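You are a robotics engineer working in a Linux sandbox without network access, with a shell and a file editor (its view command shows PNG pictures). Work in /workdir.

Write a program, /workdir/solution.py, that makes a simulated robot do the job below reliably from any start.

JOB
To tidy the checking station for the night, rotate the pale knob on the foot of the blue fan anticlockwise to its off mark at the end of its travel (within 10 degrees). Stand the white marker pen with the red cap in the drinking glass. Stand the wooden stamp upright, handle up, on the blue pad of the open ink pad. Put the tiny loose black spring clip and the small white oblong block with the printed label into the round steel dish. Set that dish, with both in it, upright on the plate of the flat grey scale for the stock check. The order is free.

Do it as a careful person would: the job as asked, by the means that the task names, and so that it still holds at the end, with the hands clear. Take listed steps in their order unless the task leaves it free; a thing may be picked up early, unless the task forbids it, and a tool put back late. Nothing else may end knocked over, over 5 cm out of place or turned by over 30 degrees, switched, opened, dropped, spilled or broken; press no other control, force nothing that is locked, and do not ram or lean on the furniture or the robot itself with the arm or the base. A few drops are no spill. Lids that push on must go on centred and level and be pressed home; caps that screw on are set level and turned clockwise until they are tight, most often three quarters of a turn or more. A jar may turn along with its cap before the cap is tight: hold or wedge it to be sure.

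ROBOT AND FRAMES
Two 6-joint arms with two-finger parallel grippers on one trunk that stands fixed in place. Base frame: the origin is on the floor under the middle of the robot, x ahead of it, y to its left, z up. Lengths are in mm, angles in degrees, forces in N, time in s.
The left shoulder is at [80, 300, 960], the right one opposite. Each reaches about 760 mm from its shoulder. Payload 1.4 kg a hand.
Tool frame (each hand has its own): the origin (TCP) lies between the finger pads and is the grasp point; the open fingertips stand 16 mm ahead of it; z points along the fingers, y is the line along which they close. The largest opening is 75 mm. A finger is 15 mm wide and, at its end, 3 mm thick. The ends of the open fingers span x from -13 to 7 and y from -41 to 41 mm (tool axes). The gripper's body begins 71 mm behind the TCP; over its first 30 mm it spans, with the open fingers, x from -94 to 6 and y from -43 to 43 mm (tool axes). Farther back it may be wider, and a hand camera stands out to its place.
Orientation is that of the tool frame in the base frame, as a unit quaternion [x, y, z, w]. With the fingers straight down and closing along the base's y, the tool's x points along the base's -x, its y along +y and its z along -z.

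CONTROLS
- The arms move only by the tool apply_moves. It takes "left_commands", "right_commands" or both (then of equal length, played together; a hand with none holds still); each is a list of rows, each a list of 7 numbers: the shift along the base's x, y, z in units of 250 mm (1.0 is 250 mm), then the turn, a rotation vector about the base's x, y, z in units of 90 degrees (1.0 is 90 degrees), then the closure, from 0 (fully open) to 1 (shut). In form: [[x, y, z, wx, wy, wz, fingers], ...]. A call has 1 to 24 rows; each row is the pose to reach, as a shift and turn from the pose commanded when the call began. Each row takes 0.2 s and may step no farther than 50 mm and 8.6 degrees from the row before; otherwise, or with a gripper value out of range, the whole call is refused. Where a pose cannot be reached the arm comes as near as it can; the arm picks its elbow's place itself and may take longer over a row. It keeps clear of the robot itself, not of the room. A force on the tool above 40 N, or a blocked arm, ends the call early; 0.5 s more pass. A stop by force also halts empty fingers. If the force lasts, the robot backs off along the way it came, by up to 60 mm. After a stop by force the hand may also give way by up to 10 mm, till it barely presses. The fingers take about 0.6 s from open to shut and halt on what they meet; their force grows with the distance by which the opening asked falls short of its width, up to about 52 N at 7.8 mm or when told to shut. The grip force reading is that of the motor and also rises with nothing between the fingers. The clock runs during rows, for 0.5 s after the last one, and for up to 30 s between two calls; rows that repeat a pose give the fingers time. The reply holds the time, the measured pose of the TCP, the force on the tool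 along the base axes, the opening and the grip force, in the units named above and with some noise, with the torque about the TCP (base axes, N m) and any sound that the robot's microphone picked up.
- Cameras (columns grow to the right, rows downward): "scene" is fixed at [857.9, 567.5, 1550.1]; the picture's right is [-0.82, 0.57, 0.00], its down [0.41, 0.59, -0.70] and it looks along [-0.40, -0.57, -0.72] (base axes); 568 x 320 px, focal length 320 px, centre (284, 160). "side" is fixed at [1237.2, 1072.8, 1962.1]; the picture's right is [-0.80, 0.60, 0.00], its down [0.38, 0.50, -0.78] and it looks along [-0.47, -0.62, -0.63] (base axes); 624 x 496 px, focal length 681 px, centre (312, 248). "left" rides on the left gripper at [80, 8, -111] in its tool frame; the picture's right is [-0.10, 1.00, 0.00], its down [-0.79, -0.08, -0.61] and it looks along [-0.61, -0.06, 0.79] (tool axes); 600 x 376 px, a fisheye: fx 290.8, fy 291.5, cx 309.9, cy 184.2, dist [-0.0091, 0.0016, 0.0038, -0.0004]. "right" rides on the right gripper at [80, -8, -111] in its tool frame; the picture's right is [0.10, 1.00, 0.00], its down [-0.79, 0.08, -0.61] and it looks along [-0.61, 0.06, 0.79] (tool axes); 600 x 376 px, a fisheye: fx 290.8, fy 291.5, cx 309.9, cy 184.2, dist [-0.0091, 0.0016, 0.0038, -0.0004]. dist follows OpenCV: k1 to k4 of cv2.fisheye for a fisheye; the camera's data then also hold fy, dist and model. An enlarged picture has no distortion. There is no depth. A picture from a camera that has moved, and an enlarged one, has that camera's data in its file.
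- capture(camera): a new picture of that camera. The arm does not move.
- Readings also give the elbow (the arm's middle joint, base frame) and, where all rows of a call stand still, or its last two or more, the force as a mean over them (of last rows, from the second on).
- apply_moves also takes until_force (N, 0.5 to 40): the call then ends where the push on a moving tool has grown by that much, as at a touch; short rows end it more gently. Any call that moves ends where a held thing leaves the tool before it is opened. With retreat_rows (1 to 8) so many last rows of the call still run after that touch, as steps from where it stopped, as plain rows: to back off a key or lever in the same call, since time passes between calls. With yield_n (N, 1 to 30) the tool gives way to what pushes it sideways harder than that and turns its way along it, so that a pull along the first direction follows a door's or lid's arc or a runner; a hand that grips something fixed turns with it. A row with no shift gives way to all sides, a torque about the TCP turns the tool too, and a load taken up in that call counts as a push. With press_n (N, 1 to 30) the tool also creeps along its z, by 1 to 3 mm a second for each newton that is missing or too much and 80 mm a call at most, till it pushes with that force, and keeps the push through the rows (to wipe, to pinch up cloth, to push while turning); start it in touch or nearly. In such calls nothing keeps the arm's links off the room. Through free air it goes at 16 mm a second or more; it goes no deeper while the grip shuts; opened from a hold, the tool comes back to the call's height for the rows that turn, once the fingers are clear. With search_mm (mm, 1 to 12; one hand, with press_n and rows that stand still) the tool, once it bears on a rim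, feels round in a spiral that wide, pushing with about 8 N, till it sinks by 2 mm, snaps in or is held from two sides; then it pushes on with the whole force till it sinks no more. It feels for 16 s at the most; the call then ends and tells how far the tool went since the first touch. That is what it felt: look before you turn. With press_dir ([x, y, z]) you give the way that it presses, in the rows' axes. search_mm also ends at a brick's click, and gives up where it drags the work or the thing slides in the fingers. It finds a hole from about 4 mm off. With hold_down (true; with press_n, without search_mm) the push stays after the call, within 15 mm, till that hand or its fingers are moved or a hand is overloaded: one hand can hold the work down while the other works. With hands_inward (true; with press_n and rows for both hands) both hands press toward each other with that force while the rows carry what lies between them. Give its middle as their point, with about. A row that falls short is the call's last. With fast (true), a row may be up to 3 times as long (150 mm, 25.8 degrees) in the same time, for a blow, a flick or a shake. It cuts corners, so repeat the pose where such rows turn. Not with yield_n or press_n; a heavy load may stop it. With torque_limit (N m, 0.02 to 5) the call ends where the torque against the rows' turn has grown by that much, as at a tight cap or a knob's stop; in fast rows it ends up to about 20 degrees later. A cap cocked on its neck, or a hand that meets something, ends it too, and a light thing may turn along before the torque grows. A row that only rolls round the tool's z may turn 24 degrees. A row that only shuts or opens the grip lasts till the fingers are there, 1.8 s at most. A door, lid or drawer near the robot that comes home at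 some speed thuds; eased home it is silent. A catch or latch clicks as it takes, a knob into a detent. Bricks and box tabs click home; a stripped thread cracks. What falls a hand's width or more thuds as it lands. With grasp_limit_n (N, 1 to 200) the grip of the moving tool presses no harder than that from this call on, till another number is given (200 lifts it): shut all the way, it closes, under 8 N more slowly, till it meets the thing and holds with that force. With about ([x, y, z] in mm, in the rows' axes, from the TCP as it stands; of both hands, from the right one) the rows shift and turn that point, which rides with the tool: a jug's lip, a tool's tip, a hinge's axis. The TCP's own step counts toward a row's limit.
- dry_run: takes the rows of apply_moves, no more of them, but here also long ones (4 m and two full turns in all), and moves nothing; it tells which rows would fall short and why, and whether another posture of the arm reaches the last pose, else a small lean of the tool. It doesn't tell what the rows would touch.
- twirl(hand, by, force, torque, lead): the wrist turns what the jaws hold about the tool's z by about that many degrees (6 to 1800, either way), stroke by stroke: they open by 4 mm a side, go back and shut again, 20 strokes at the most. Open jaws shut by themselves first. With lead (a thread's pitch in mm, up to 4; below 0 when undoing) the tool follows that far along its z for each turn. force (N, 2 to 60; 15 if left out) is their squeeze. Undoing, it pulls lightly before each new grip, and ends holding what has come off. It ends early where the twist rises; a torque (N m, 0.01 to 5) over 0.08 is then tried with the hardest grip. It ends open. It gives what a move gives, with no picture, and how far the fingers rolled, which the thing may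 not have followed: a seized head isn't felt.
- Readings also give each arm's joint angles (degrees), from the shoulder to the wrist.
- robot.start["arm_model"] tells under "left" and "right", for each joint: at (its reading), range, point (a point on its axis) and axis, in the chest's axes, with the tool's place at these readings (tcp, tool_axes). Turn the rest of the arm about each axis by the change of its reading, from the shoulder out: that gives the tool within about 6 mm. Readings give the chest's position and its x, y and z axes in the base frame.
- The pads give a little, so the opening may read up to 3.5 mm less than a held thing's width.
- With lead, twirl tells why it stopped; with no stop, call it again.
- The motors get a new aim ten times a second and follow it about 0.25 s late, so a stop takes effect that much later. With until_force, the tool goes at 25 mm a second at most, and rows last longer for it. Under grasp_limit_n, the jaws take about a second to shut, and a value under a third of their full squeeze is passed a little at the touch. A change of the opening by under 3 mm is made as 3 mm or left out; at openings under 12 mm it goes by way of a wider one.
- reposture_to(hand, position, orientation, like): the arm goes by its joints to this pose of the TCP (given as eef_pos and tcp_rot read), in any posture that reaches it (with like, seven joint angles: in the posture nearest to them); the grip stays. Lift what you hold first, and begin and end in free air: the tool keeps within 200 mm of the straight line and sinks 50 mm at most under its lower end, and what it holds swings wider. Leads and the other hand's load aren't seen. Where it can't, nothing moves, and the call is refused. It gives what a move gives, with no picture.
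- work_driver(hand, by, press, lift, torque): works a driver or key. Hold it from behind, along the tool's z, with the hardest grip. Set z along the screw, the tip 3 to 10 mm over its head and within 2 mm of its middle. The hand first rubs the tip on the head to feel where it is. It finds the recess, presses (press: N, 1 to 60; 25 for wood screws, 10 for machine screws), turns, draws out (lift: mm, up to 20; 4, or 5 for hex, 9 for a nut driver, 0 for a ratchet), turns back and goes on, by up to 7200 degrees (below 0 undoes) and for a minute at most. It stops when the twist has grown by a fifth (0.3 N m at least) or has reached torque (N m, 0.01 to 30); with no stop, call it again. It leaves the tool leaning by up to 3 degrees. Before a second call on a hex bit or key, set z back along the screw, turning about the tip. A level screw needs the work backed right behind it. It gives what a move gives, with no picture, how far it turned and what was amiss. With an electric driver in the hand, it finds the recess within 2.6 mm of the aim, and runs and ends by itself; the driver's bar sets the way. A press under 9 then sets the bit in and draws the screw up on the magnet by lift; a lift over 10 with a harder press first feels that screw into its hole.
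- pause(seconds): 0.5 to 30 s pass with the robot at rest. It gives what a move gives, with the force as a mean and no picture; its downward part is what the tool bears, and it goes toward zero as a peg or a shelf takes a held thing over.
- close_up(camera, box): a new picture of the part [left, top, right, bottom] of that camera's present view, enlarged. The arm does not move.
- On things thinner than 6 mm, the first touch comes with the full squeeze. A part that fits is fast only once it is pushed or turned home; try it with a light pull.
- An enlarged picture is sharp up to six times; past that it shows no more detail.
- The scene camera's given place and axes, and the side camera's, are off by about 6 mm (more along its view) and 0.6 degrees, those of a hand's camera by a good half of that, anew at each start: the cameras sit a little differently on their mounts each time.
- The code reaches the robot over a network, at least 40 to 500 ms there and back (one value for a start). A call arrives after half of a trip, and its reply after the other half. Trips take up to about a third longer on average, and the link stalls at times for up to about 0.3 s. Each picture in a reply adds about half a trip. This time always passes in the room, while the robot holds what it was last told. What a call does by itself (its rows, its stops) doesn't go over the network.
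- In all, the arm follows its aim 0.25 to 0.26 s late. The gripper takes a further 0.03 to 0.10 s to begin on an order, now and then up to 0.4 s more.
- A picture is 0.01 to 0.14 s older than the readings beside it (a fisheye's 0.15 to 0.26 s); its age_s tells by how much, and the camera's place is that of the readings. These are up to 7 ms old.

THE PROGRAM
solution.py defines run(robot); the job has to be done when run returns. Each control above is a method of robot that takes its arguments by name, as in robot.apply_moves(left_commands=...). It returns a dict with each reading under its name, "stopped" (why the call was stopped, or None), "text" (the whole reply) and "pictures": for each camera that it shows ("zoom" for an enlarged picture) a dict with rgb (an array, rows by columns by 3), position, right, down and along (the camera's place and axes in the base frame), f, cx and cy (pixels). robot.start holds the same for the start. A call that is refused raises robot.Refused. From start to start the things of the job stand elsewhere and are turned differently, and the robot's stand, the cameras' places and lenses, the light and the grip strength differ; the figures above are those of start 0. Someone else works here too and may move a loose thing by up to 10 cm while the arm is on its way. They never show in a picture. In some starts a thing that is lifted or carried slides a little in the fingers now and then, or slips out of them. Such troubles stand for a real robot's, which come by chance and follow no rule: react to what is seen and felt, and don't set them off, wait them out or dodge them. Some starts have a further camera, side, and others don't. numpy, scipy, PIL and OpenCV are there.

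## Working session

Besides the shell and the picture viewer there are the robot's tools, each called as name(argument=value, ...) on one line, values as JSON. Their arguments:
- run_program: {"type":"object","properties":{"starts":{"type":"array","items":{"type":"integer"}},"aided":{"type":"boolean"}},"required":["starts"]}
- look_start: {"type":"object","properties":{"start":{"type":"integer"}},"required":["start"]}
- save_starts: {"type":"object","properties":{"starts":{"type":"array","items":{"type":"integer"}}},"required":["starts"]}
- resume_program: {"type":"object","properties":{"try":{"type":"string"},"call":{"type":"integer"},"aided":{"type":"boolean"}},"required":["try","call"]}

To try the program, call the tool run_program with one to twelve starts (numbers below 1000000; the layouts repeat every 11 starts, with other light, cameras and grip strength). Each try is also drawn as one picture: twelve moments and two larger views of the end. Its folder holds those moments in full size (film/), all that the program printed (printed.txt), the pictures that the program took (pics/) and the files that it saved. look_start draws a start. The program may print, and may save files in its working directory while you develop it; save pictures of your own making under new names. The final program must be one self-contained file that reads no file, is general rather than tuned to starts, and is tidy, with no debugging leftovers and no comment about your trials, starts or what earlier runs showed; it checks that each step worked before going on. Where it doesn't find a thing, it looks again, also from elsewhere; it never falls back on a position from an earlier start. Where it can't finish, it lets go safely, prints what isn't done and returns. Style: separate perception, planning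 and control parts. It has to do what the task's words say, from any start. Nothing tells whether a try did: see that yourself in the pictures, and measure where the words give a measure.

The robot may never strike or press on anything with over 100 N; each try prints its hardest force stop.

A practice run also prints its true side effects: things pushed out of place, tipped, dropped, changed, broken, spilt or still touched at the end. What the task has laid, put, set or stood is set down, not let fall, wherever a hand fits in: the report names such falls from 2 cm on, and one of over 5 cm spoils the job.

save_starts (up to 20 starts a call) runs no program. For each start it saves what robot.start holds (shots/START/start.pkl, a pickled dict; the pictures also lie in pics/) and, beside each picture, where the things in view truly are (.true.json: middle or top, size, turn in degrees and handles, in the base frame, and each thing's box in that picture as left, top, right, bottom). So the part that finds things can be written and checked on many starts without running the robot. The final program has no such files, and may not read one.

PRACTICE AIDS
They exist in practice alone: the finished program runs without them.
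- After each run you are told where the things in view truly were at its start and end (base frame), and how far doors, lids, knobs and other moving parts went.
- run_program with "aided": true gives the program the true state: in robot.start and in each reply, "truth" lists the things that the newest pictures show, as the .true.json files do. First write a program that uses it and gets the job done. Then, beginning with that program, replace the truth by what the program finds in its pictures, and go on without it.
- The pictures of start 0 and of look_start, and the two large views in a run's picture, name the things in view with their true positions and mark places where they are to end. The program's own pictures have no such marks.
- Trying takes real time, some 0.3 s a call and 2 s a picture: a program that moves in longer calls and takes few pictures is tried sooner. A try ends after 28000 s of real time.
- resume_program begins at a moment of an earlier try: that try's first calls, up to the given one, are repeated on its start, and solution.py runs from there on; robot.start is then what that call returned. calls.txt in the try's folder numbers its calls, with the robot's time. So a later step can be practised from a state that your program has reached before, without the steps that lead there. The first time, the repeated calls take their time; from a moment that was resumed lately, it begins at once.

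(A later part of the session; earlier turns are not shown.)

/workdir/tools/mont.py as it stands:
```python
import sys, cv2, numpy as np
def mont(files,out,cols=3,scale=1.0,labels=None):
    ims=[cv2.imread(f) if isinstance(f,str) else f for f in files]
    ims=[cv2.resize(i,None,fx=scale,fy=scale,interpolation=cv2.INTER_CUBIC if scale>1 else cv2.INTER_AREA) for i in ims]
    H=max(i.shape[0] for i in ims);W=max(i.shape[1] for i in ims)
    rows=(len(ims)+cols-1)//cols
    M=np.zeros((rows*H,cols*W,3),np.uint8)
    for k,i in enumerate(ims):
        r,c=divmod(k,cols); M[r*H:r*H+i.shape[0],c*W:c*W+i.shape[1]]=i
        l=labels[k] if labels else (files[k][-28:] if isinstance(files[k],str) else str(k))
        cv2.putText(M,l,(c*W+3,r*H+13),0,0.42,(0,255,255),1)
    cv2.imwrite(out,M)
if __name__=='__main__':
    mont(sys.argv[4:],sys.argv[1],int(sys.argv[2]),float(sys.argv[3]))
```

```bash
cd /workdir && ls runs/009_start104 | grep -v '^fit' ; cut -c1-210 runs/009_start105/log.txt | grep -v -e 'angle left' -e '] line' | sed -n 1,220p
```

```text
calls.txt
film
film.png
log.txt
pics
printed.txt
solution.py
[54 67s] calib [-1.9 -5.8 -5.5] support 781 model [-0.6 -0.3  0.5]
[54 67s] survey fan [ 715. -344.] 0.83; scale [ 424. -209.] 0.80; dish [ 359. -420.] 0.84; ink pad [424.  46.] 0.83; counter [ 661. -171.] 0.76; glass [614. 111.] 0.62; block [ 511. -379.] 0.78; pen [324.  15.]
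[54 67s] plan_route 3 legs to r [ 622.2 -256.2  854. ] p50 j5 26 j6 -65 r33 
[62 109s] calib [ 1.5  2.5 -1.2] support 132 model [-0.  -0.1  0. ]
[63 109s] plan_route 2 legs to r [ 595.7 -258.6  870.9] p60 j5 22 j6 104 r16 
[67 119s] calib [-1.7  0.5 -1.6] support 132 model [ 0.1 -0.   0.1]
[68 119s] read_knob knob [ 679.8 -288.7  760. ] yaw -133 tilt 0 q0.99 setting 72.8 true 80.0 
[68 119s] plan_stroke cost 1.3 start -133 yaw -19 r [ 656.  -286.3  826.2] p69 j5 28 j6 -33 r35 
[68 119s] plan_route 2 legs to r [ 625.1 -273.1  840.2] p69 j5 30 j6 -31 r40 
[76 133s] calib [-0.2  0.2  0.7] support 111 model [-0. -0. -0.]
[77 133s] standby knob [ 679.8 -288.8  760.7] yaw -133 tilt 0 q0.48 moved [ 0.  -0.1  0.7] 0.0d views 1
[83 143s] settle [-0.1  0.5 -0.8] 
[92 162s] plan_route 1 legs to r [ 622.2 -256.2  854. ] p50 j5 26 j6 -65 r33 
[99 169s] calib [ 0.6  0.5 -1. ] support 200 model [-0.  -0.   0.1]
[100 169s] plan_route 2 legs to r [ 595.7 -258.6  870.9] p60 j5 22 j6 104 r16 
[104 178s] calib [-0.9  0.3 -0.5] support 175 model [ 0.1 -0.1  0.1]
[105 178s] read_knob knob [ 679.5 -288.5  760. ] yaw -125 tilt 0 q0.98 setting 65.4 true 71.0 
[105 178s] plan_stroke cost 1.3 start -125 yaw -19 r [ 656.1 -287.8  826.2] p69 j5 28 j6 -33 r35 
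[105 178s] plan_route 2 legs to r [ 624.7 -275.3  840.2] p69 j5 30 j6 -32 r40 
[113 193s] calib [-0.  -0.2  0.5] support 136 model [-0.   0.1 -0.1]
[114 193s] standby knob [ 679.5 -287.9  760.7] yaw -125 tilt 0 q0.47 moved [-0.   0.6  0.7] 0.0d views 1
[118 200s] settle [ 0.3 -0.2 -0. ] 
[119 203s]   REPLY apply_moves None ['heard: click']
[127 220s] plan_route 1 legs to r [ 622.2 -256.2  854. ] p50 j5 26 j6 -65 r33 
[134 226s] calib [ 0.3  0.2 -0.7] support 247 model [-0.   0.   0.1]
[135 226s] plan_route 2 legs to r [ 595.7 -258.6  870.9] p60 j5 22 j6 104 r16 
[139 236s] calib [-0.5  0.2 -0.4] support 201 model [ 0.1 -0.   0.1]
[140 236s] read_knob knob [ 679.2 -288.1  760. ] yaw -115 tilt 0 q1.00 setting 55.6 true 59.9 
[140 236s] plan_stroke cost 1.4 start -115 yaw -19 r [ 656.8 -289.6  826.2] p69 j5 28 j6 -33 r35 
[140 236s] plan_route 3 legs to r [ 624.8 -277.9  840.2] p69 j5 30 j6 -32 r40 
[149 252s] calib [ 0.1 -0.3  0.6] support 125 model [-0.1  0.  -0.1]
[150 252s] standby knob [ 679.2 -287.7  760.7] yaw -115 tilt 0 q0.47 moved [-0.   0.4  0.7] 0.0d views 1
[152 258s] settle [-0.3  0.   0.5] 
[160 274s] plan_route 1 legs to r [ 622.2 -256.2  854. ] p50 j5 26 j6 -65 r33 
[167 281s] calib [ 0.3  0.4 -0.6] support 317 model [ 0.  -0.1  0.1]
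[168 281s] plan_route 2 legs to r [ 595.7 -258.6  870.9] p60 j5 22 j6 104 r16 
[172 291s] calib [-0.5  0.3 -0.2] support 209 model [ 0.  -0.1  0.1]
[173 291s] read_knob knob [ 678.9 -288.1  760. ] yaw -116 tilt 0 q1.00 setting 56.0 true 59.8 
[173 291s] plan_stroke cost 1.4 start -116 yaw -19 r [ 656.4 -289.4  826.2] p69 j5 28 j6 -33 r35 
[173 291s] plan_route 3 legs to r [ 624.5 -277.7  840.2] p69 j5 30 j6 -32 r40 
[182 308s] calib [ 0.2 -0.2  0.4] support 145 model [-0.   0.  -0.1]
[183 308s] standby knob [ 678.9 -287.7  760.8] yaw -116 tilt 0 q0.48 moved [-0.   0.4  0.8] 0.0d views 1
[188 317s] settle [0.9 0.1 0.6] 
[196 333s] plan_route 1 legs to r [ 622.2 -256.2  854. ] p50 j5 26 j6 -65 r33 
[203 340s] calib [ 0.1  0.2 -0.3] support 352 model [-0.1  0.   0.1]
[204 340s] plan_route 2 legs to r [ 595.7 -258.6  870.9] p60 j5 22 j6 104 r16 
[208 350s] calib [ 0.   0.2 -0.2] support 230 model [ 0.  -0.1  0.1]
[209 350s] read_knob knob [ 678.8 -287.9  760. ] yaw -117 tilt 0 q1.00 setting 57.1 true 59.9 
[209 350s] plan_stroke cost 1.3 start -117 yaw -19 r [ 656.2 -289.   826.2] p69 j5 28 j6 -33 r35 
[209 350s] plan_route 2 legs to r [ 624.3 -277.2  840.2] p69 j5 30 j6 -32 r40 
[212 361s] calib [-0.1  0.3  0.3] support 155 model [ 0.  -0.1 -0.1]
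[213 361s] standby knob [ 678.8 -287.3  760.8] yaw -117 tilt 0 q0.48 moved [-0.   0.5  0.8] 0.0d views 1
[216 367s] settle [0.6 0.  0.5] 
[226 387s] plan_route 1 legs to r [ 622.2 -256.2  854. ] p50 j5 26 j6 -65 r33 
[233 394s] calib [ 0.2  0.1 -0.3] support 411 model [ 0.  -0.   0.1]
[234 394s] plan_route 2 legs to r [ 595.7 -258.6  870.9] p60 j5 22 j6 104 r16 
[238 403s] calib [-0.1 -0.2 -0. ] support 267 model [ 0.   0.1 -0. ]
[239 403s] read_knob knob [ 678.9 -287.8  760. ] yaw -116 tilt 0 q1.00 setting 56.6 true 59.9 
[239 403s] plan_stroke cost 1.4 start -116 yaw -19 r [ 656.3 -289.   826.2] p69 j5 28 j6 -33 r35 
[239 403s] plan_route 2 legs to r [ 624.4 -277.3  840.2] p69 j5 30 j6 -32 r40 
[247 418s] calib [-0.1  0.2  0.4] support 163 model [-0.  -0.1 -0.2]
[248 418s] standby knob [ 678.9 -287.4  760.6] yaw -116 tilt 0 q0.49 moved [-0.   0.4  0.6] 0.0d views 1
[250 423s] settle [ 0.4 -0.3  1. ] 
[258 440s] plan_route 1 legs to r [ 622.2 -256.2  854. ] p50 j5 26 j6 -65 r33 
[265 447s] calib [ 0.1 -0.  -0.3] support 455 model [0.  0.  0.1]
[266 447s] plan_route 2 legs to r [ 595.7 -258.6  870.9] p60 j5 22 j6 104 r16 
[270 457s] calib [-0.4  0.3 -0.2] support 286 model [ 0.1 -0.1  0. ]
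[271 457s] read_knob knob [ 678.3 -287.8  760. ] yaw -117 tilt 0 q1.00 setting 56.8 true 59.9 
[271 457s] plan_stroke cost 1.3 start -117 yaw -19 r [ 655.7 -288.9  826.2] p69 j5 28 j6 -33 r35 
[271 457s] plan_route 2 legs to r [ 623.9 -277.2  840.2] p69 j5 30 j6 -32 r40 
[274 468s] calib [0.2 0.1 0.2] support 167 model [-0.  -0.  -0.1]
[275 468s] standby knob [ 678.3 -287.3  760.7] yaw -117 tilt 0 q0.48 moved [-0.   0.5  0.7] 0.0d views 1
[281 478s] settle [ 0.2 -0.  -0.9] 
[289 495s] plan_route 1 legs to r [ 622.2 -256.2  854. ] p50 j5 26 j6 -65 r33 
[296 501s] calib [ 0.1  0.3 -0.3] support 425 model [ 0.  -0.1  0.1]
[297 501s] plan_route 2 legs to r [ 595.7 -258.6  870.9] p60 j5 22 j6 104 r16 
[301 511s] calib [-0.4 -0.  -0.2] support 292 model [ 0.2 -0.   0.1]
[302 511s] read_knob knob [ 678.3 -287.6  760. ] yaw -117 tilt 0 q1.00 setting 57.2 true 59.9 
[302 511s] plan_stroke cost 1.3 start -117 yaw -19 r [ 655.7 -288.7  826.2] p69 j5 28 j6 -33 r35 
[302 511s] plan_route 3 legs to r [ 623.8 -277.   840.2] p69 j5 30 j6 -32 r40 
[311 528s] calib [0.  0.3 0.2] support 162 model [ 0.  -0.1 -0.1]
[312 528s] standby knob [ 678.3 -287.1  760.7] yaw -117 tilt 0 q0.47 moved [-0.   0.5  0.7] 0.0d views 1
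[316 536s] settle [ 1.  -0.2  0.1] 
[324 553s] plan_route 1 legs to r [ 622.2 -256.2  854. ] p50 j5 26 j6 -65 r32 
[331 560s] calib [ 0.1 -0.  -0.3] support 453 model [-0.1  0.   0.1]
[332 560s] plan_route 2 legs to r [ 595.7 -258.6  870.9] p60 j5 22 j6 104 r16 
[336 570s] calib [ 0.1  0.  -0.1] support 283 model [ 0.  -0.   0.1]
[337 570s] read_knob knob [ 678.3 -287.6  760. ] yaw -117 tilt 0 q1.00 setting 56.8 true 59.9 
[337 570s] plan_stroke cost 1.3 start -117 yaw -19 r [ 655.7 -288.7  826.2] p69 j5 28 j6 -33 r35 
[337 570s] plan_route 2 legs to r [ 623.8 -277.   840.2] p69 j5 30 j6 -32 r40 
[340 581s] calib [0.  0.1 0.2] support 160 model [-0.  -0.1 -0.1]
[341 581s] standby knob [ 678.3 -287.   760.7] yaw -117 tilt 0 q0.48 moved [-0.   0.5  0.7] 0.0d views 1
[344 588s] settle [ 0.2  0.1 -0.6] 
[352 604s] plan_route 1 legs to r [ 622.2 -256.2  854. ] p50 j5 26 j6 -65 r32 
[359 611s] calib [-0.   0.1 -0.2] support 431 model [ 0.1 -0.1  0.1]
[360 611s] plan_route 2 legs to r [ 595.7 -258.6  870.9] p60 j5 22 j6 104 r16 
[364 621s] calib [-0.3  0.1 -0.1] support 330 model [ 0.1 -0.1  0. ]
[365 621s] read_knob knob [ 678.1 -287.5  760. ] yaw -117 tilt 0 q1.00 setting 56.8 true 59.9 
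[365 621s] plan_stroke cost 1.3 start -117 yaw -19 r [ 655.5 -288.7  826.2] p69 j5 28 j6 -33 r35 
[365 621s] plan_route 2 legs to r [ 623.7 -277.   840.2] p69 j5 30 j6 -32 r40 
[373 636s] calib [0.2 0.1 0.1] support 191 model [-0.  -0.  -0.1]
[374 636s] standby knob [ 678.1 -287.1  760.8] yaw -117 tilt 0 q0.49 moved [-0.   0.5  0.8] 0.0d views 1
[377 644s] settle [ 0.2 -0.4  0.3] 
[388 666s] plan_transfer dish left none 
[388 666s] plan_transfer dish 0.0+0.0 r [ 302.1 -377.3  794. ] p20 j5 -7 j6 -63 r24 -> r [ 370.7 -205.4  812. ] p20 j5 -8 j6 -63 r43 cpu 5.8
[388 666s] plan_route 1 legs to r [ 377.5 -258.8  943.4] p0 j5 -1 j6 -41 r19 
[395 680s] calib [ 0.9 -0.1  0.7] support 521 model [-0.  -0.1 -0.1]
[396 680s] confirm True scale [ 423.9 -204.4  760. ] yaw -1 tilt 0 q0.80 moved [-0.1  4.6  0. ] 0.2d views 1 
[396 680s] plan_route 1 legs to r [ 348.1 -414.9  936.9] p0 j5 -0 j6 -35 r22 
[398 683s] calib [-1.4 -0.  -0.3] support 238 model [-0.  -0.1  0. ]
[399 683s] confirm True dish [ 358.7 -418.7  760. ] yaw 0 tilt 0 q0.94 moved [-0.5  1.3  0. ] 0.0d views 1 
[399 683s] plan_transfer dish 0.0+0.0 r [ 301.6 -375.9  794. ] p20 j5 -7 j6 -63 r24 -> r [ 370.6 -201.1  812. ] p20 j5 -8 j6 -63 r43 cpu 5.4
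[399 683s] plan_route 1 legs to r [ 289.  -377.7  852.6] p20 j5 -7 j6 -64 r29 
[406 697s] calib [ 1.4 -0.3  1.1] support 42 model [-0.  0. -0.]
[407 697s] confirm True dish [ 358.6 -419.2  760. ] yaw 0 tilt 0 q0.93 moved [-0.1 -0.5  0. ] 0.0d views 1 
[411 704s] settle [-0.9  0.5 -0.4] 
[413 707s] settle [-0.7 -0.8 -0.5] 
[414 708s] fingers asked 0 got 4.6 force 58.2 
[416 711s] settle [-2.6 -0.5 -0.6] 
[422 715s] calib [-0.3  0.1 -0.2] support 0 model [-0. -0.  0.]
[423 715s] fit_load dish [ 359.8 -420.4  784.1] yaw -0 tilt 4 q0.66 moved [ 6.4 -1.1 -5.3] 4.2d views 1 in tool [-1.5 -4.2  7.1] [ 3.1 -2.9 -0. ] 
[423 715s] plan_route 2 legs to r [ 364.6 -204.9  837.2] p16 j5 -6 j6 -63 r48 
[431 725s] calib [-0.4  0.2 -0.6] support 105 model [0.  0.  0.1]
[432 725s] fit_load dish [ 430.2 -199.1  779.8] yaw 33 tilt 6 q0.66 moved [ 3.2  5.6 -5.2] 4.7d views 1 in tool [-4.7 -1.9  6.6] [-0.9 -4.5  1. ] 
[433 725s] confirm True scale [ 423.6 -206.   760. ] yaw -1 tilt 0 q0.57 moved [-0.2 -1.6  0. ] 0.3d views 2 
[436 731s] settle [-0.6 -0.9 -1.1] 
[441 736s] settle [-3.9 -1.4 -1.1] 
[443 741s] fingers asked 19 got 19.2 force 0.0 
[444 743s] plan_route 1 legs to r [ 421.9 -244.5  940.1] p0 j5 -1 j6 -59 r17 
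[451 750s] calib [-0.2 -0.5  0.7] support 398 model [-0.   0.  -0.2]
[452 750s] confirm False dish [ 438.3 -212.3  778. ] yaw 34 tilt 0 q0.32 moved [-3.4 -6.1  0. ] 0.0d views 1 
[452 750s] plan_route 1 legs to r [ 410.4 -194.5  951.3] p10 j5 3 j6 22 r25 
[454 755s] calib [ 0.1  0.3 -0.3] support 670 model [ 0.  -0.2  0. ]
[455 755s] confirm False dish [ 439.9 -207.   778. ] yaw 34 tilt 0 q0.29 moved [-1.7 -0.8  0. ] 0.0d views 2 
[456 755s] search_near True dish [ 422.3 -217.6  778. ] yaw 0 tilt 0 q0.86 
[458 760s] plan_transfer dish 0.0+0.0 l [ 370.5 -168.7  811.7] p24 j5 -16 j6 -73 r14 -> l [ 386.3 -161.3  811.7] p24 j5 -15 j6 -71 r13 
[458 760s] plan_transfer dish 0.0+0.0 r [ 358.6 -185.4  812. ] p20 j5 3 j6 -34 r44 -> r [ 378.4 -173.2  812. ] p20 j5 3 j6 -33 r50 cpu 6.4
[458 760s] plan_route 1 legs to r [ 357.1 -191.2  943.4] p0 j5 -1 j6 23 r19 
[460 770s] calib [ 0.2 -0.1 -0. ] support 466 model [-0.1 -0.   0.1]
[461 770s] confirm True scale [ 424.5 -208.   760. ] yaw -1 tilt 0 q0.58 moved [ 0.9 -2.  -0. ] 0.4d views 1 
[461 770s] plan_route 1 legs to r [ 381.4 -204.1  940.1] p0 j5 -1 j6 22 r18 
[463 773s] calib [ 0.1  0.2 -0.1] support 578 model [-0.1 -0.1  0.1]
[464 773s] confirm True dish [ 422.4 -218.4  778. ] yaw 0 tilt 0 q0.83 moved [ 0.1 -0.7  0. ] 0.0d views 1 
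[464 773s] plan_transfer dish 0.0+0.0 r [ 358.7 -186.1  812. ] p20 j5 3 j6 -34 r44 -> r [ 379.5 -174.9  812. ] p20 j5 3 j6 -33 r50 cpu 6.5
[464 773s] plan_route 1 legs to r [ 346.6 -190.1  870.6] p20 j5 3 j6 -34 r48 
[466 785s] calib [ 0.6 -0.2  0.7] support 170 model [-0.1 -0.  -0.1]
[467 785s] confirm True dish [ 423.2 -220.1  778. ] yaw 0 tilt 0 q0.84 moved [ 0.8 -1.7  0. ] 0.0d views 1 
[469 790s] settle [ 0.6 -0.7 -0.7] 
[472 794s] settle [1.  0.2 0.3] 
[473 795s] fingers asked 0 got 4.6 force 58.1 
[476 799s] settle [-1.8 -0.3 -1.9] 
[482 803s] calib [ 0.5  0.5 -0.2] support 59 model [-0.1 -0.1 -0. ]
[483 803s] fit_load dish [ 410.9 -221.4  801.8] yaw -0 tilt 4 q0.90 moved [-2.   0.9 -3.7] 3.4d views 1 in tool [1. 3. 3.] [-3.1  1.2  0.6] 
[483 803s] plan_route 1 legs to r [ 382.1 -175.3  828. ] p23 j5 6 j6 -33 r49 
[490 810s] calib [-0.1  0.1 -0.4] support 93 model [-0.  -0.1  0.1]
[491 810s] fit_load dish [ 431.2 -208.2  784. ] yaw -1 tilt 3 q0.89 moved [ 0.8  0.2 -1. ] 0.7d views 1 in tool [-0.3 -0.3  1.2] [-0.5 -0.4  0.3] 
[492 810s] confirm True scale [ 424.5 -206.5  760. ] yaw -1 tilt 0 q0.60 moved [-0.   1.5  0. ] 0.1d views 2 
[494 815s] settle [-0.3  1.1  0.1] 
[497 818s] settle [-0.1  1.2 -1.2] 
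[499 822s] fingers asked 19 got 19.2 force 0.0 
[500 825s] plan_route 1 legs to r [ 411.  -217.8  951.3] p10 j5 -4 j6 -19 r25 
[506 830s] calib [-0.7 -0.1  0.7] support 715 model [ 0.1  0.1 -0.3]
[507 830s] confirm True dish [ 438.4 -205.6  778. ] yaw -1 tilt 0 q0.90 moved [-4.   1.3  0. ] 0.0d views 1 
[507 830s] plan_transfer block left none 
[507 830s] plan_transfer block 0.3+0.0 r [ 510.5 -383.2  778.4] p30 j5 -30 j6 -102 r13 -> r [ 434.1 -224.   804.4] p30 j5 17 j6 33 r48 
[507 830s] plan_route 1 legs to r [ 407.  -216.8  951.3] p10 j5 -4 j6 -19 r26 
[511 836s] calib [-0.  -0.2 -0.1] support 716 model [ 0.1  0.1 -0.1]
[512 836s] confirm True dish [ 438.5 -205.7  778. ] yaw -1 tilt 0 q0.89 moved [ 0.  -0.1  0. ] 0.0d views 1 
[512 836s] plan_route 1 legs to r [ 481.4 -352.9  852.1] p20 j5 10 j6 -59 r38 
[519 845s] calib [-0.4 -0.2  0.5] support 483 model [ 0.1 -0.3 -0.2]
[520 845s] confirm True block [ 510.1 -377.1  760. ] yaw 85 tilt 0 q0.63 moved [-0.9  1.6  0. ] 0.0d views 1 
[520 845s] plan_transfer block 0.3+0.0 r [ 509.6 -381.6  778.4] p30 j5 -30 j6 -102 r13 -> r [ 434.1 -224.1  804.4] p30 j5 17 j6 33 r48 
[520 845s] plan_route 2 legs to r [ 508.  -400.2  835.4] p30 j5 -29 j6 -104 r10 
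[528 857s] calib [ 0.7  0.2 -0.3] support 406 model [0.1 0.  0.1]
[529 857s] confirm True block [ 513.  -379.2  760. ] yaw 85 tilt 0 q0.63 moved [ 2.9 -2.1  0. ] 0.5d views 1 
[532 863s] settle [ 0.2 -0.4 -0.3] 
[536 868s] settle [-0.8 -0.  -0.4] 
[537 870s] fingers asked 0 got 35.2 force 33.5 
[539 873s] settle [ 0.1 -0.8  0.7] 
[545 877s] calib [-0.1  0.5 -0.9] support 499 model [ 0.1 -0.   0.3]
[546 877s] fit_load block [ 512.4 -384.   791.1] yaw 84 tilt 2 q0.73 moved [0.9 4.3 0.6] 2.8d views 1 in tool [-4.1 -0.5  1.7] [0.6 2.5 1.1] 
[546 877s] plan_route 3 legs to r [ 454.1 -197.4  852.9] p33 j5 32 j6 80 r35 
[551 892s] calib [-0.3 -0.2  0.1] support 250 model [ 0.1 -0.1  0. ]
[552 892s] fit_load block [ 457.2 -202.8  835.9] yaw -57 tilt 0 q0.54 moved [0.3 2.  0.7] 2.9d views 1 in tool [ 0.9  1.3 -1.4] [-1.3  0.1 -2.6] 
[553 892s] confirm True dish [ 439.  -205.2  778. ] yaw -1 tilt 0 q0.92 moved [0.5 0.5 0. ] 0.0d views 2 
[554 896s] settle [-0.7  0.3 -0.5] 
[559 902s] settle [ 0.7 -0.5  2.3] 
[561 906s] fingers asked 52 got 52.2 force 0.1 
[562 908s] plan_route 1 legs to r [ 459.5 -193.7  886.3] p10 j5 8 j6 60 r28 
[564 910s] calib [ 0.  -0.2  0.1] support 721 model [ 0.  0. -0.]
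[565 910s] confirm True block [ 461.4 -208.3  786. ] yaw -62 tilt 0 q0.59 moved [ 2.4 -3.1  0. ] 1.7d views 1 
[565 910s] plan_transfer clip left none 
[565 910s] plan_transfer clip 1.6+0.0 r [ 585.3 -161.4  778.5] p25 j5 18 j6 47 r14 -> r [ 412.  -224.7  804.5] p25 j5 20 j6 54 r47 
[565 910s] plan_route 1 legs to r [ 422.5 -176.2  951.3] p10 j5 8 j6 63 r18 
[567 915s] calib [ 0.1 -0.3 -0.6] support 843 model [0.  0.  0.4]
[568 915s] confirm True dish [ 439.6 -206.5  778. ] yaw -1 tilt 0 q0.80 moved [ 0.6 -1.2  0. ] 0.0d views 1 
[568 915s] plan_route 2 legs to r [ 575.3 -166.2  846.7] p20 j5 6 j6 77 r22 
[571 921s] calib [ 0.3 -0.6  0.7] support 371 model [ 0.1  0.3 -0.2]
[572 921s] confirm True clip [ 592.3 -161.3  760. ] yaw -32 tilt 0 q0.60 moved [1.9 2.1 0. ] 0.0d views 1 
[572 921s] plan_transfer clip 1.6+0.0 r [ 587.2 -159.3  778.5] p25 j5 18 j6 47 r14 -> r [ 413.6 -224.   804.5] p25 j5 24 j6 76 r44 
[572 921s] plan_route 1 legs to r [ 574.  -151.   836.5] p25 j5 19 j6 49 r13 
[574 926s] calib [-0.3  0.  -0. ] support 714 model [ 0.2  0.2 -0.1]
[575 926s] confirm True clip [ 591.6 -160.3  760. ] yaw -34 tilt 0 q0.64 moved [-0.6  1.   0. ] 2.4d views 1 
[578 932s] settle [-1.  -1.  -0.4] 
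[582 938s] settle [ 0.2  0.5 -0.3] 
[583 940s] fingers asked 0 got 5.2 force 30.2 
[585 944s] settle [0.  0.9 2.7] 
[586 944s] calib [-0.5 -0.1 -1.2] support 691 model [0.4 0.2 0.3]
[587 944s] fit_load clip [ 596.8 -162.   779.4] yaw -21 tilt 11 q0.76 moved [ 12.2  -5.8 -12.5] 17.9d views 1 in tool [-6.8  2.  17. ] [ -0.2   9.5 -15.1] 
[587 944s] plan_route 2 legs to r [ 407.2 -229.8  862.8] p34 j5 -34 j6 -59 r43 
[595 958s] calib [-0.6 -0.9 -0.2] support 141 model [-0.1  0.2  0.1]
[596 958s] fit_load clip [ 407.6 -216.5  826.2] yaw 71 tilt 31 q0.70 moved [ 1.1 -4.2 -8.7] 32.4d views 1 in tool [ 7.4 -3.8  5. ] [10.5 29.5  8.4] 
[597 958s] confirm True dish [ 439.5 -206.6  778. ] yaw -1 tilt 0 q0.93 moved [-0.1 -0.2  0. ] 0.0d views 2 
[597 958s] plan_route 3 legs to r [ 406.9 -204.4  866. ] p53 j5 52 j6 94 r26 
[602 971s] calib [ 0.4 -0.1 -0.1] support 90 model [-0.2 -0.1  0.1]
[603 971s] fit_load clip [ 416.8 -221.7  838.5] yaw -52 tilt 14 q0.79 moved [-1.2  4.1  1.1] 14.8d views 1 in tool [ 1.5  1.  -4. ] [-12.1   1.7   8.4] 
[604 971s] confirm True dish [ 439.7 -206.6  778. ] yaw -1 tilt 0 q0.91 moved [0.2 0.1 0. ] 0.0d views 2 
[604 971s] plan_route 3 legs to r [ 414.9 -228.3  865.3] p53 j5 -53 j6 -100 r15 
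[614 990s] calib [ 0.6 -0.4  0.2] support 65 model [-0.2  0.1 -0. ]
[615 990s] fit_load clip [ 409.9 -194.9  835.8] yaw 100 tilt 13 q0.76 moved [-2.8 15.2 -2.9] 7.2d views 1 in tool [-6.8  2.1 14. ] [ 3.2 -0.9 -6.4] 
```

```bash
cd /workdir && cut -c1-200 runs/009_start105/log.txt | grep -v -e 'angle left' -e '] line' -e calib -e plan_route | awk -F'[][ ]' '$2>615' | head -90
```

```text
[616 990s] confirm True dish [ 439.9 -207.1  778. ] yaw -1 tilt 0 q0.84 moved [ 0.2 -0.5  0. ] 0.0d views 2 
[617 994s] settle [-0.9 -0.8  1.2] 
[618 996s] settle [-1.3 -1.1 -0. ] 
[620 1000s] fingers asked 20 got 20.2 force 0.0 
[626 1010s] confirm False clip [ 416.  -207.7  788.9] yaw 109 tilt 17 q0.09 moved [ 4.5 -0.7  0. ] 9.2d views 1 
[630 1018s] confirm False clip [ 412.6 -210.7  788.9] yaw 127 tilt 17 q0.18 moved [ 0.7 -3.9  0. ] 27.5d views 2 
[631 1018s] search_near False clip [ 411.3 -207.   788.9] yaw 100 tilt 17 q1.00 cpu 13.7
[683 1090s] survey fan [ 715. -344.] 0.83; scale [ 424. -207.] 0.60; dish [ 440. -207.] 0.84; ink pad [424.  46.] 0.83; counter [ 661. -171.] 0.76; glass [614. 111.] 0.62; block [ 461. -208.] 0.59; pe
[685 1124s] plan_transfer stamp 0.0+0.0 l [323.8 181.3 825. ] p0 j5 -0 j6 -61 r46 -> l [422.6  49.2 839. ] p0 j5 -1 j6 -32 r17 cpu 5.6
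[685 1124s] plan_transfer stamp 0.1+0.1 r [320.6 175.1 823.4] p25 j5 6 j6 15 r17 -> r [422.1  42.2 837.4] p25 j5 -12 j6 -25 r26 
[688 1135s] confirm True ink pad [425.4  47.7 760. ] yaw -0 tilt 0 q0.88 moved [1.8 1.2 0. ] 0.2d views 1 
[695 1142s] confirm True stamp [328.4 177.7 760. ] yaw 68 tilt 0 q0.78 moved [ 4.8 -0.6  0. ] 1.0d views 1 
[695 1142s] plan_transfer stamp 0.0+0.0 l [328.5 180.7 825. ] p0 j5 -0 j6 -60 r46 -> l [424.4  50.5 839. ] p0 j5 -0 j6 -33 r17 cpu 5.0
[703 1157s] confirm True stamp [326.9 179.  760. ] yaw 69 tilt 0 q0.94 moved [-1.5  1.3  0. ] 0.9d views 1 
[708 1166s] settle [-0.3 -0.2 -0.4] 
[710 1168s] settle [-0.   0.3 -0. ] 
[711 1170s] fingers asked 0 got 30.4 force 34.8 
[712 1172s] settle [ 0.8 -0.4 -0.2] 
[719 1176s] fit_load stamp [328.2 175.8 784.2] yaw 68 tilt 1 q0.93 moved [ 0.  -3.3 -6.2] 1.2d views 1 in tool [-3.3  0.1  6.2] [0.5 0.4 1. ] 
[727 1186s] fit_load stamp [427.9  47.4 790.2] yaw 90 tilt 5 q0.88 moved [ 0.9 -6.1 -9.2] 5.1d views 1 in tool [-6.  -1.4  9.3] [-1.9  4.8 -0.3] 
[728 1186s] confirm True ink pad [426.9  46.2 760. ] yaw 0 tilt 0 q0.84 moved [ 1.5 -1.   0. ] 0.6d views 1 
[730 1191s] settle [-0.6  0.9 -0.5] 
[731 1193s] settle [0.6 1.2 0.1] 
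[733 1196s] fingers asked 47 got 46.8 force 0.0 
[742 1204s] confirm True stamp [424.1  50.5 774. ] yaw 90 tilt 0 q0.79 moved [-2.8  4.3  0. ] 0.2d views 1 
[742 1204s] plan_transfer pen 0.1+0.3 l [322.8 -22.2 777.3] p0 j5 -1 j6 -37 r26 -> l [614.5 116.9 877.6] p84 j5 -36 j6 2 r32 
[742 1204s] plan_transfer pen 0.1+0.6 r [324.6  51.7 777.3] p0 j5 -1 j6 -32 r21 -> r [614.3 108.7 877.9] p82 j5 -30 j6 -2 r23 
[750 1214s] confirm True glass [616.4 110.3 760. ] yaw 0 tilt 0 q1.00 moved [ 2.9 -0.7  0. ] 0.0d views 1 
[759 1225s] confirm True pen [326.3  13.6 760. ] yaw -91 tilt 0 q0.94 moved [ 2.6 -1.1  0. ] 0.1d views 1 
[759 1225s] plan_transfer pen 0.1+0.3 l [325.4 -23.3 777.3] p0 j5 -1 j6 -37 r26 -> l [617.5 116.2 877.6] p84 j5 -36 j6 2 r32 
[767 1234s] confirm True pen [326.4  13.7 760. ] yaw -91 tilt 0 q0.94 moved [0.  0.1 0. ] 0.1d views 1 
[768 1238s] settle [-0.8  0.2  1.2] 
[772 1243s] settle [-0.  -0.9 -0.4] 
[773 1245s] fingers asked 0 got 19.2 force 33.9 
[774 1247s] settle [-0.1  0.8 -2.3] 
[781 1251s] fit_load pen [328.3  16.6 788.1] yaw -91 tilt 1 q0.86 moved [ 1.  -0.1 -0.6] 1.0d views 1 in tool [-0.   1.   0.6] [-0.1 -0.9 -0.4] 
[791 1268s] fit_load pen [625.8 103.4 938.7] yaw -15 tilt 81 q0.56 moved [ 2.2 -1.2  1.1] 4.1d views 1 in tool [-1.4  0.6  2.2] [ 1.3  3.8 -0. ] 
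[792 1268s] confirm False glass [618.5 110.  760. ] yaw 0 tilt 0 q0.04 moved [ 2.1 -0.4  0. ] 0.0d views 2 
[794 1274s] settle [-0.2 -0.8  1.5] 
[796 1278s] settle [-1.1 -0.5 -1. ] 
[798 1281s] fingers asked 34 got 33.1 force 0.0 
[808 1294s] confirm_pen_in_glass True pen [600.7 129.8 826. ] yaw 148 tilt 69 q0.53 
[827 1321s] read_knob knob [ 680.6 -290.4  760. ] yaw -116 tilt 0 q0.99 setting 56.7 true 60.0 
[827 1321s] plan_stroke cost 1.3 start -116 yaw -9 r [ 657.  -293.4  825.5] p72 j5 16 j6 -39 r39 
[836 1336s] standby knob [ 680.5 -289.8  761.2] yaw -116 tilt 0 q0.48 moved [-0.1  0.6  1.2] 0.0d views 1
[842 1347s] settle [-1.2 -0.8 -2.1] 
[862 1379s] read_knob knob [ 679.8 -290.7  760. ] yaw -119 tilt 0 q0.99 setting 58.9 true 59.9 
[862 1379s] plan_stroke cost 1.3 start -119 yaw -9 r [ 655.9 -293.3  825.5] p72 j5 16 j6 -39 r39 
[871 1394s] standby knob [ 679.6 -289.9  761.4] yaw -119 tilt 0 q0.47 moved [-0.2  0.8  1.4] 0.0d views 1
[877 1406s] settle [-0.6 -0.8 -0.5] 
[899 1435s] read_knob knob [ 680.4 -290.7  760. ] yaw -117 tilt 0 q0.99 setting 57.3 true 59.9 
[899 1435s] plan_stroke cost 1.3 start -117 yaw -9 r [ 656.8 -293.5  825.5] p72 j5 16 j6 -39 r39 
[908 1451s] standby knob [ 680.3 -289.8  761.3] yaw -117 tilt 0 q0.47 moved [-0.2  0.8  1.3] 0.0d views 1
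[913 1461s] settle [ 0.2 -0.7 -0.4] 
[938 1496s] read_knob knob [ 680.3 -290.8  760. ] yaw -118 tilt 0 q0.99 setting 57.8 true 59.9 
[938 1496s] plan_stroke cost 1.3 start -118 yaw -9 r [ 656.5 -293.6  825.5] p72 j5 16 j6 -39 r39 
[947 1513s] standby knob [ 680.1 -290.   761.2] yaw -118 tilt 0 q0.47 moved [-0.2  0.8  1.2] 0.0d views 1
[953 1524s] settle [-1.6  0.2 -2.4] 
[978 1559s] read_knob knob [ 680.1 -290.8  760. ] yaw -117 tilt 0 q0.99 setting 57.5 true 59.9 
[978 1559s] plan_stroke cost 1.3 start -117 yaw -9 r [ 656.4 -293.6  825.5] p72 j5 16 j6 -39 r39 
[982 1570s] standby knob [ 680.  -289.8  761.1] yaw -117 tilt 0 q0.47 moved [-0.2  0.9  1.1] 0.0d views 1
[988 1582s] settle [ 0.9 -0.1  1.2] 
[992 1590s]   REPLY apply_moves None ['heard: click']
[1013 1613s] read_knob knob [ 680.4 -290.7  760. ] yaw -55 tilt 0 q0.99 setting -4.7 true 0.0 
[1052 1664s] survey fan [ 715. -344.] 0.83; scale [ 424. -207.] 0.60; dish [ 440. -207.] 0.84; ink pad [427.  46.] 0.84; counter [ 661. -171.] 0.76; glass [616. 110.] 1.00; block [ 461. -208.] 0.59; p
[1096 1743s] survey fan [ 715. -344.] 0.83; scale [ 424. -207.] 0.60; dish [ 440. -207.] 0.84; ink pad [427.  46.] 0.84; counter [ 661. -171.] 0.76; glass [616. 110.] 1.00; block [ 461. -208.] 0.59; p
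[1140 1822s] survey fan [ 715. -344.] 0.83; scale [ 424. -207.] 0.60; dish [ 440. -207.] 0.84; ink pad [427.  46.] 0.84; counter [ 661. -171.] 0.76; glass [616. 110.] 1.00; block [ 461. -208.] 0.59; p
[1188 1904s] survey fan [ 715. -344.] 0.83; scale [ 424. -207.] 0.60; dish [ 440. -207.] 0.84; ink pad [427.  46.] 0.84; counter [ 661. -171.] 0.76; glass [616. 110.] 1.00; block [ 461. -208.] 0.59; p
[1191 1939s] confirm True clip [ 420.1 -231.8  800. ] yaw -110 tilt 180 q0.63 moved [-2.6  0.3  0. ] 7.9d views 1 
[1192 1947s] end ['dish', 'clip', 'stamp', 'block', 'knob', 'pen']
```

```bash
cd /workdir && python tools/mont.py v/a.png 5 1 $(ls runs/009_start105/fit_*_0.jpg | awk -F_ '$3>=396' | head -30)
```

```text
(no output)
```

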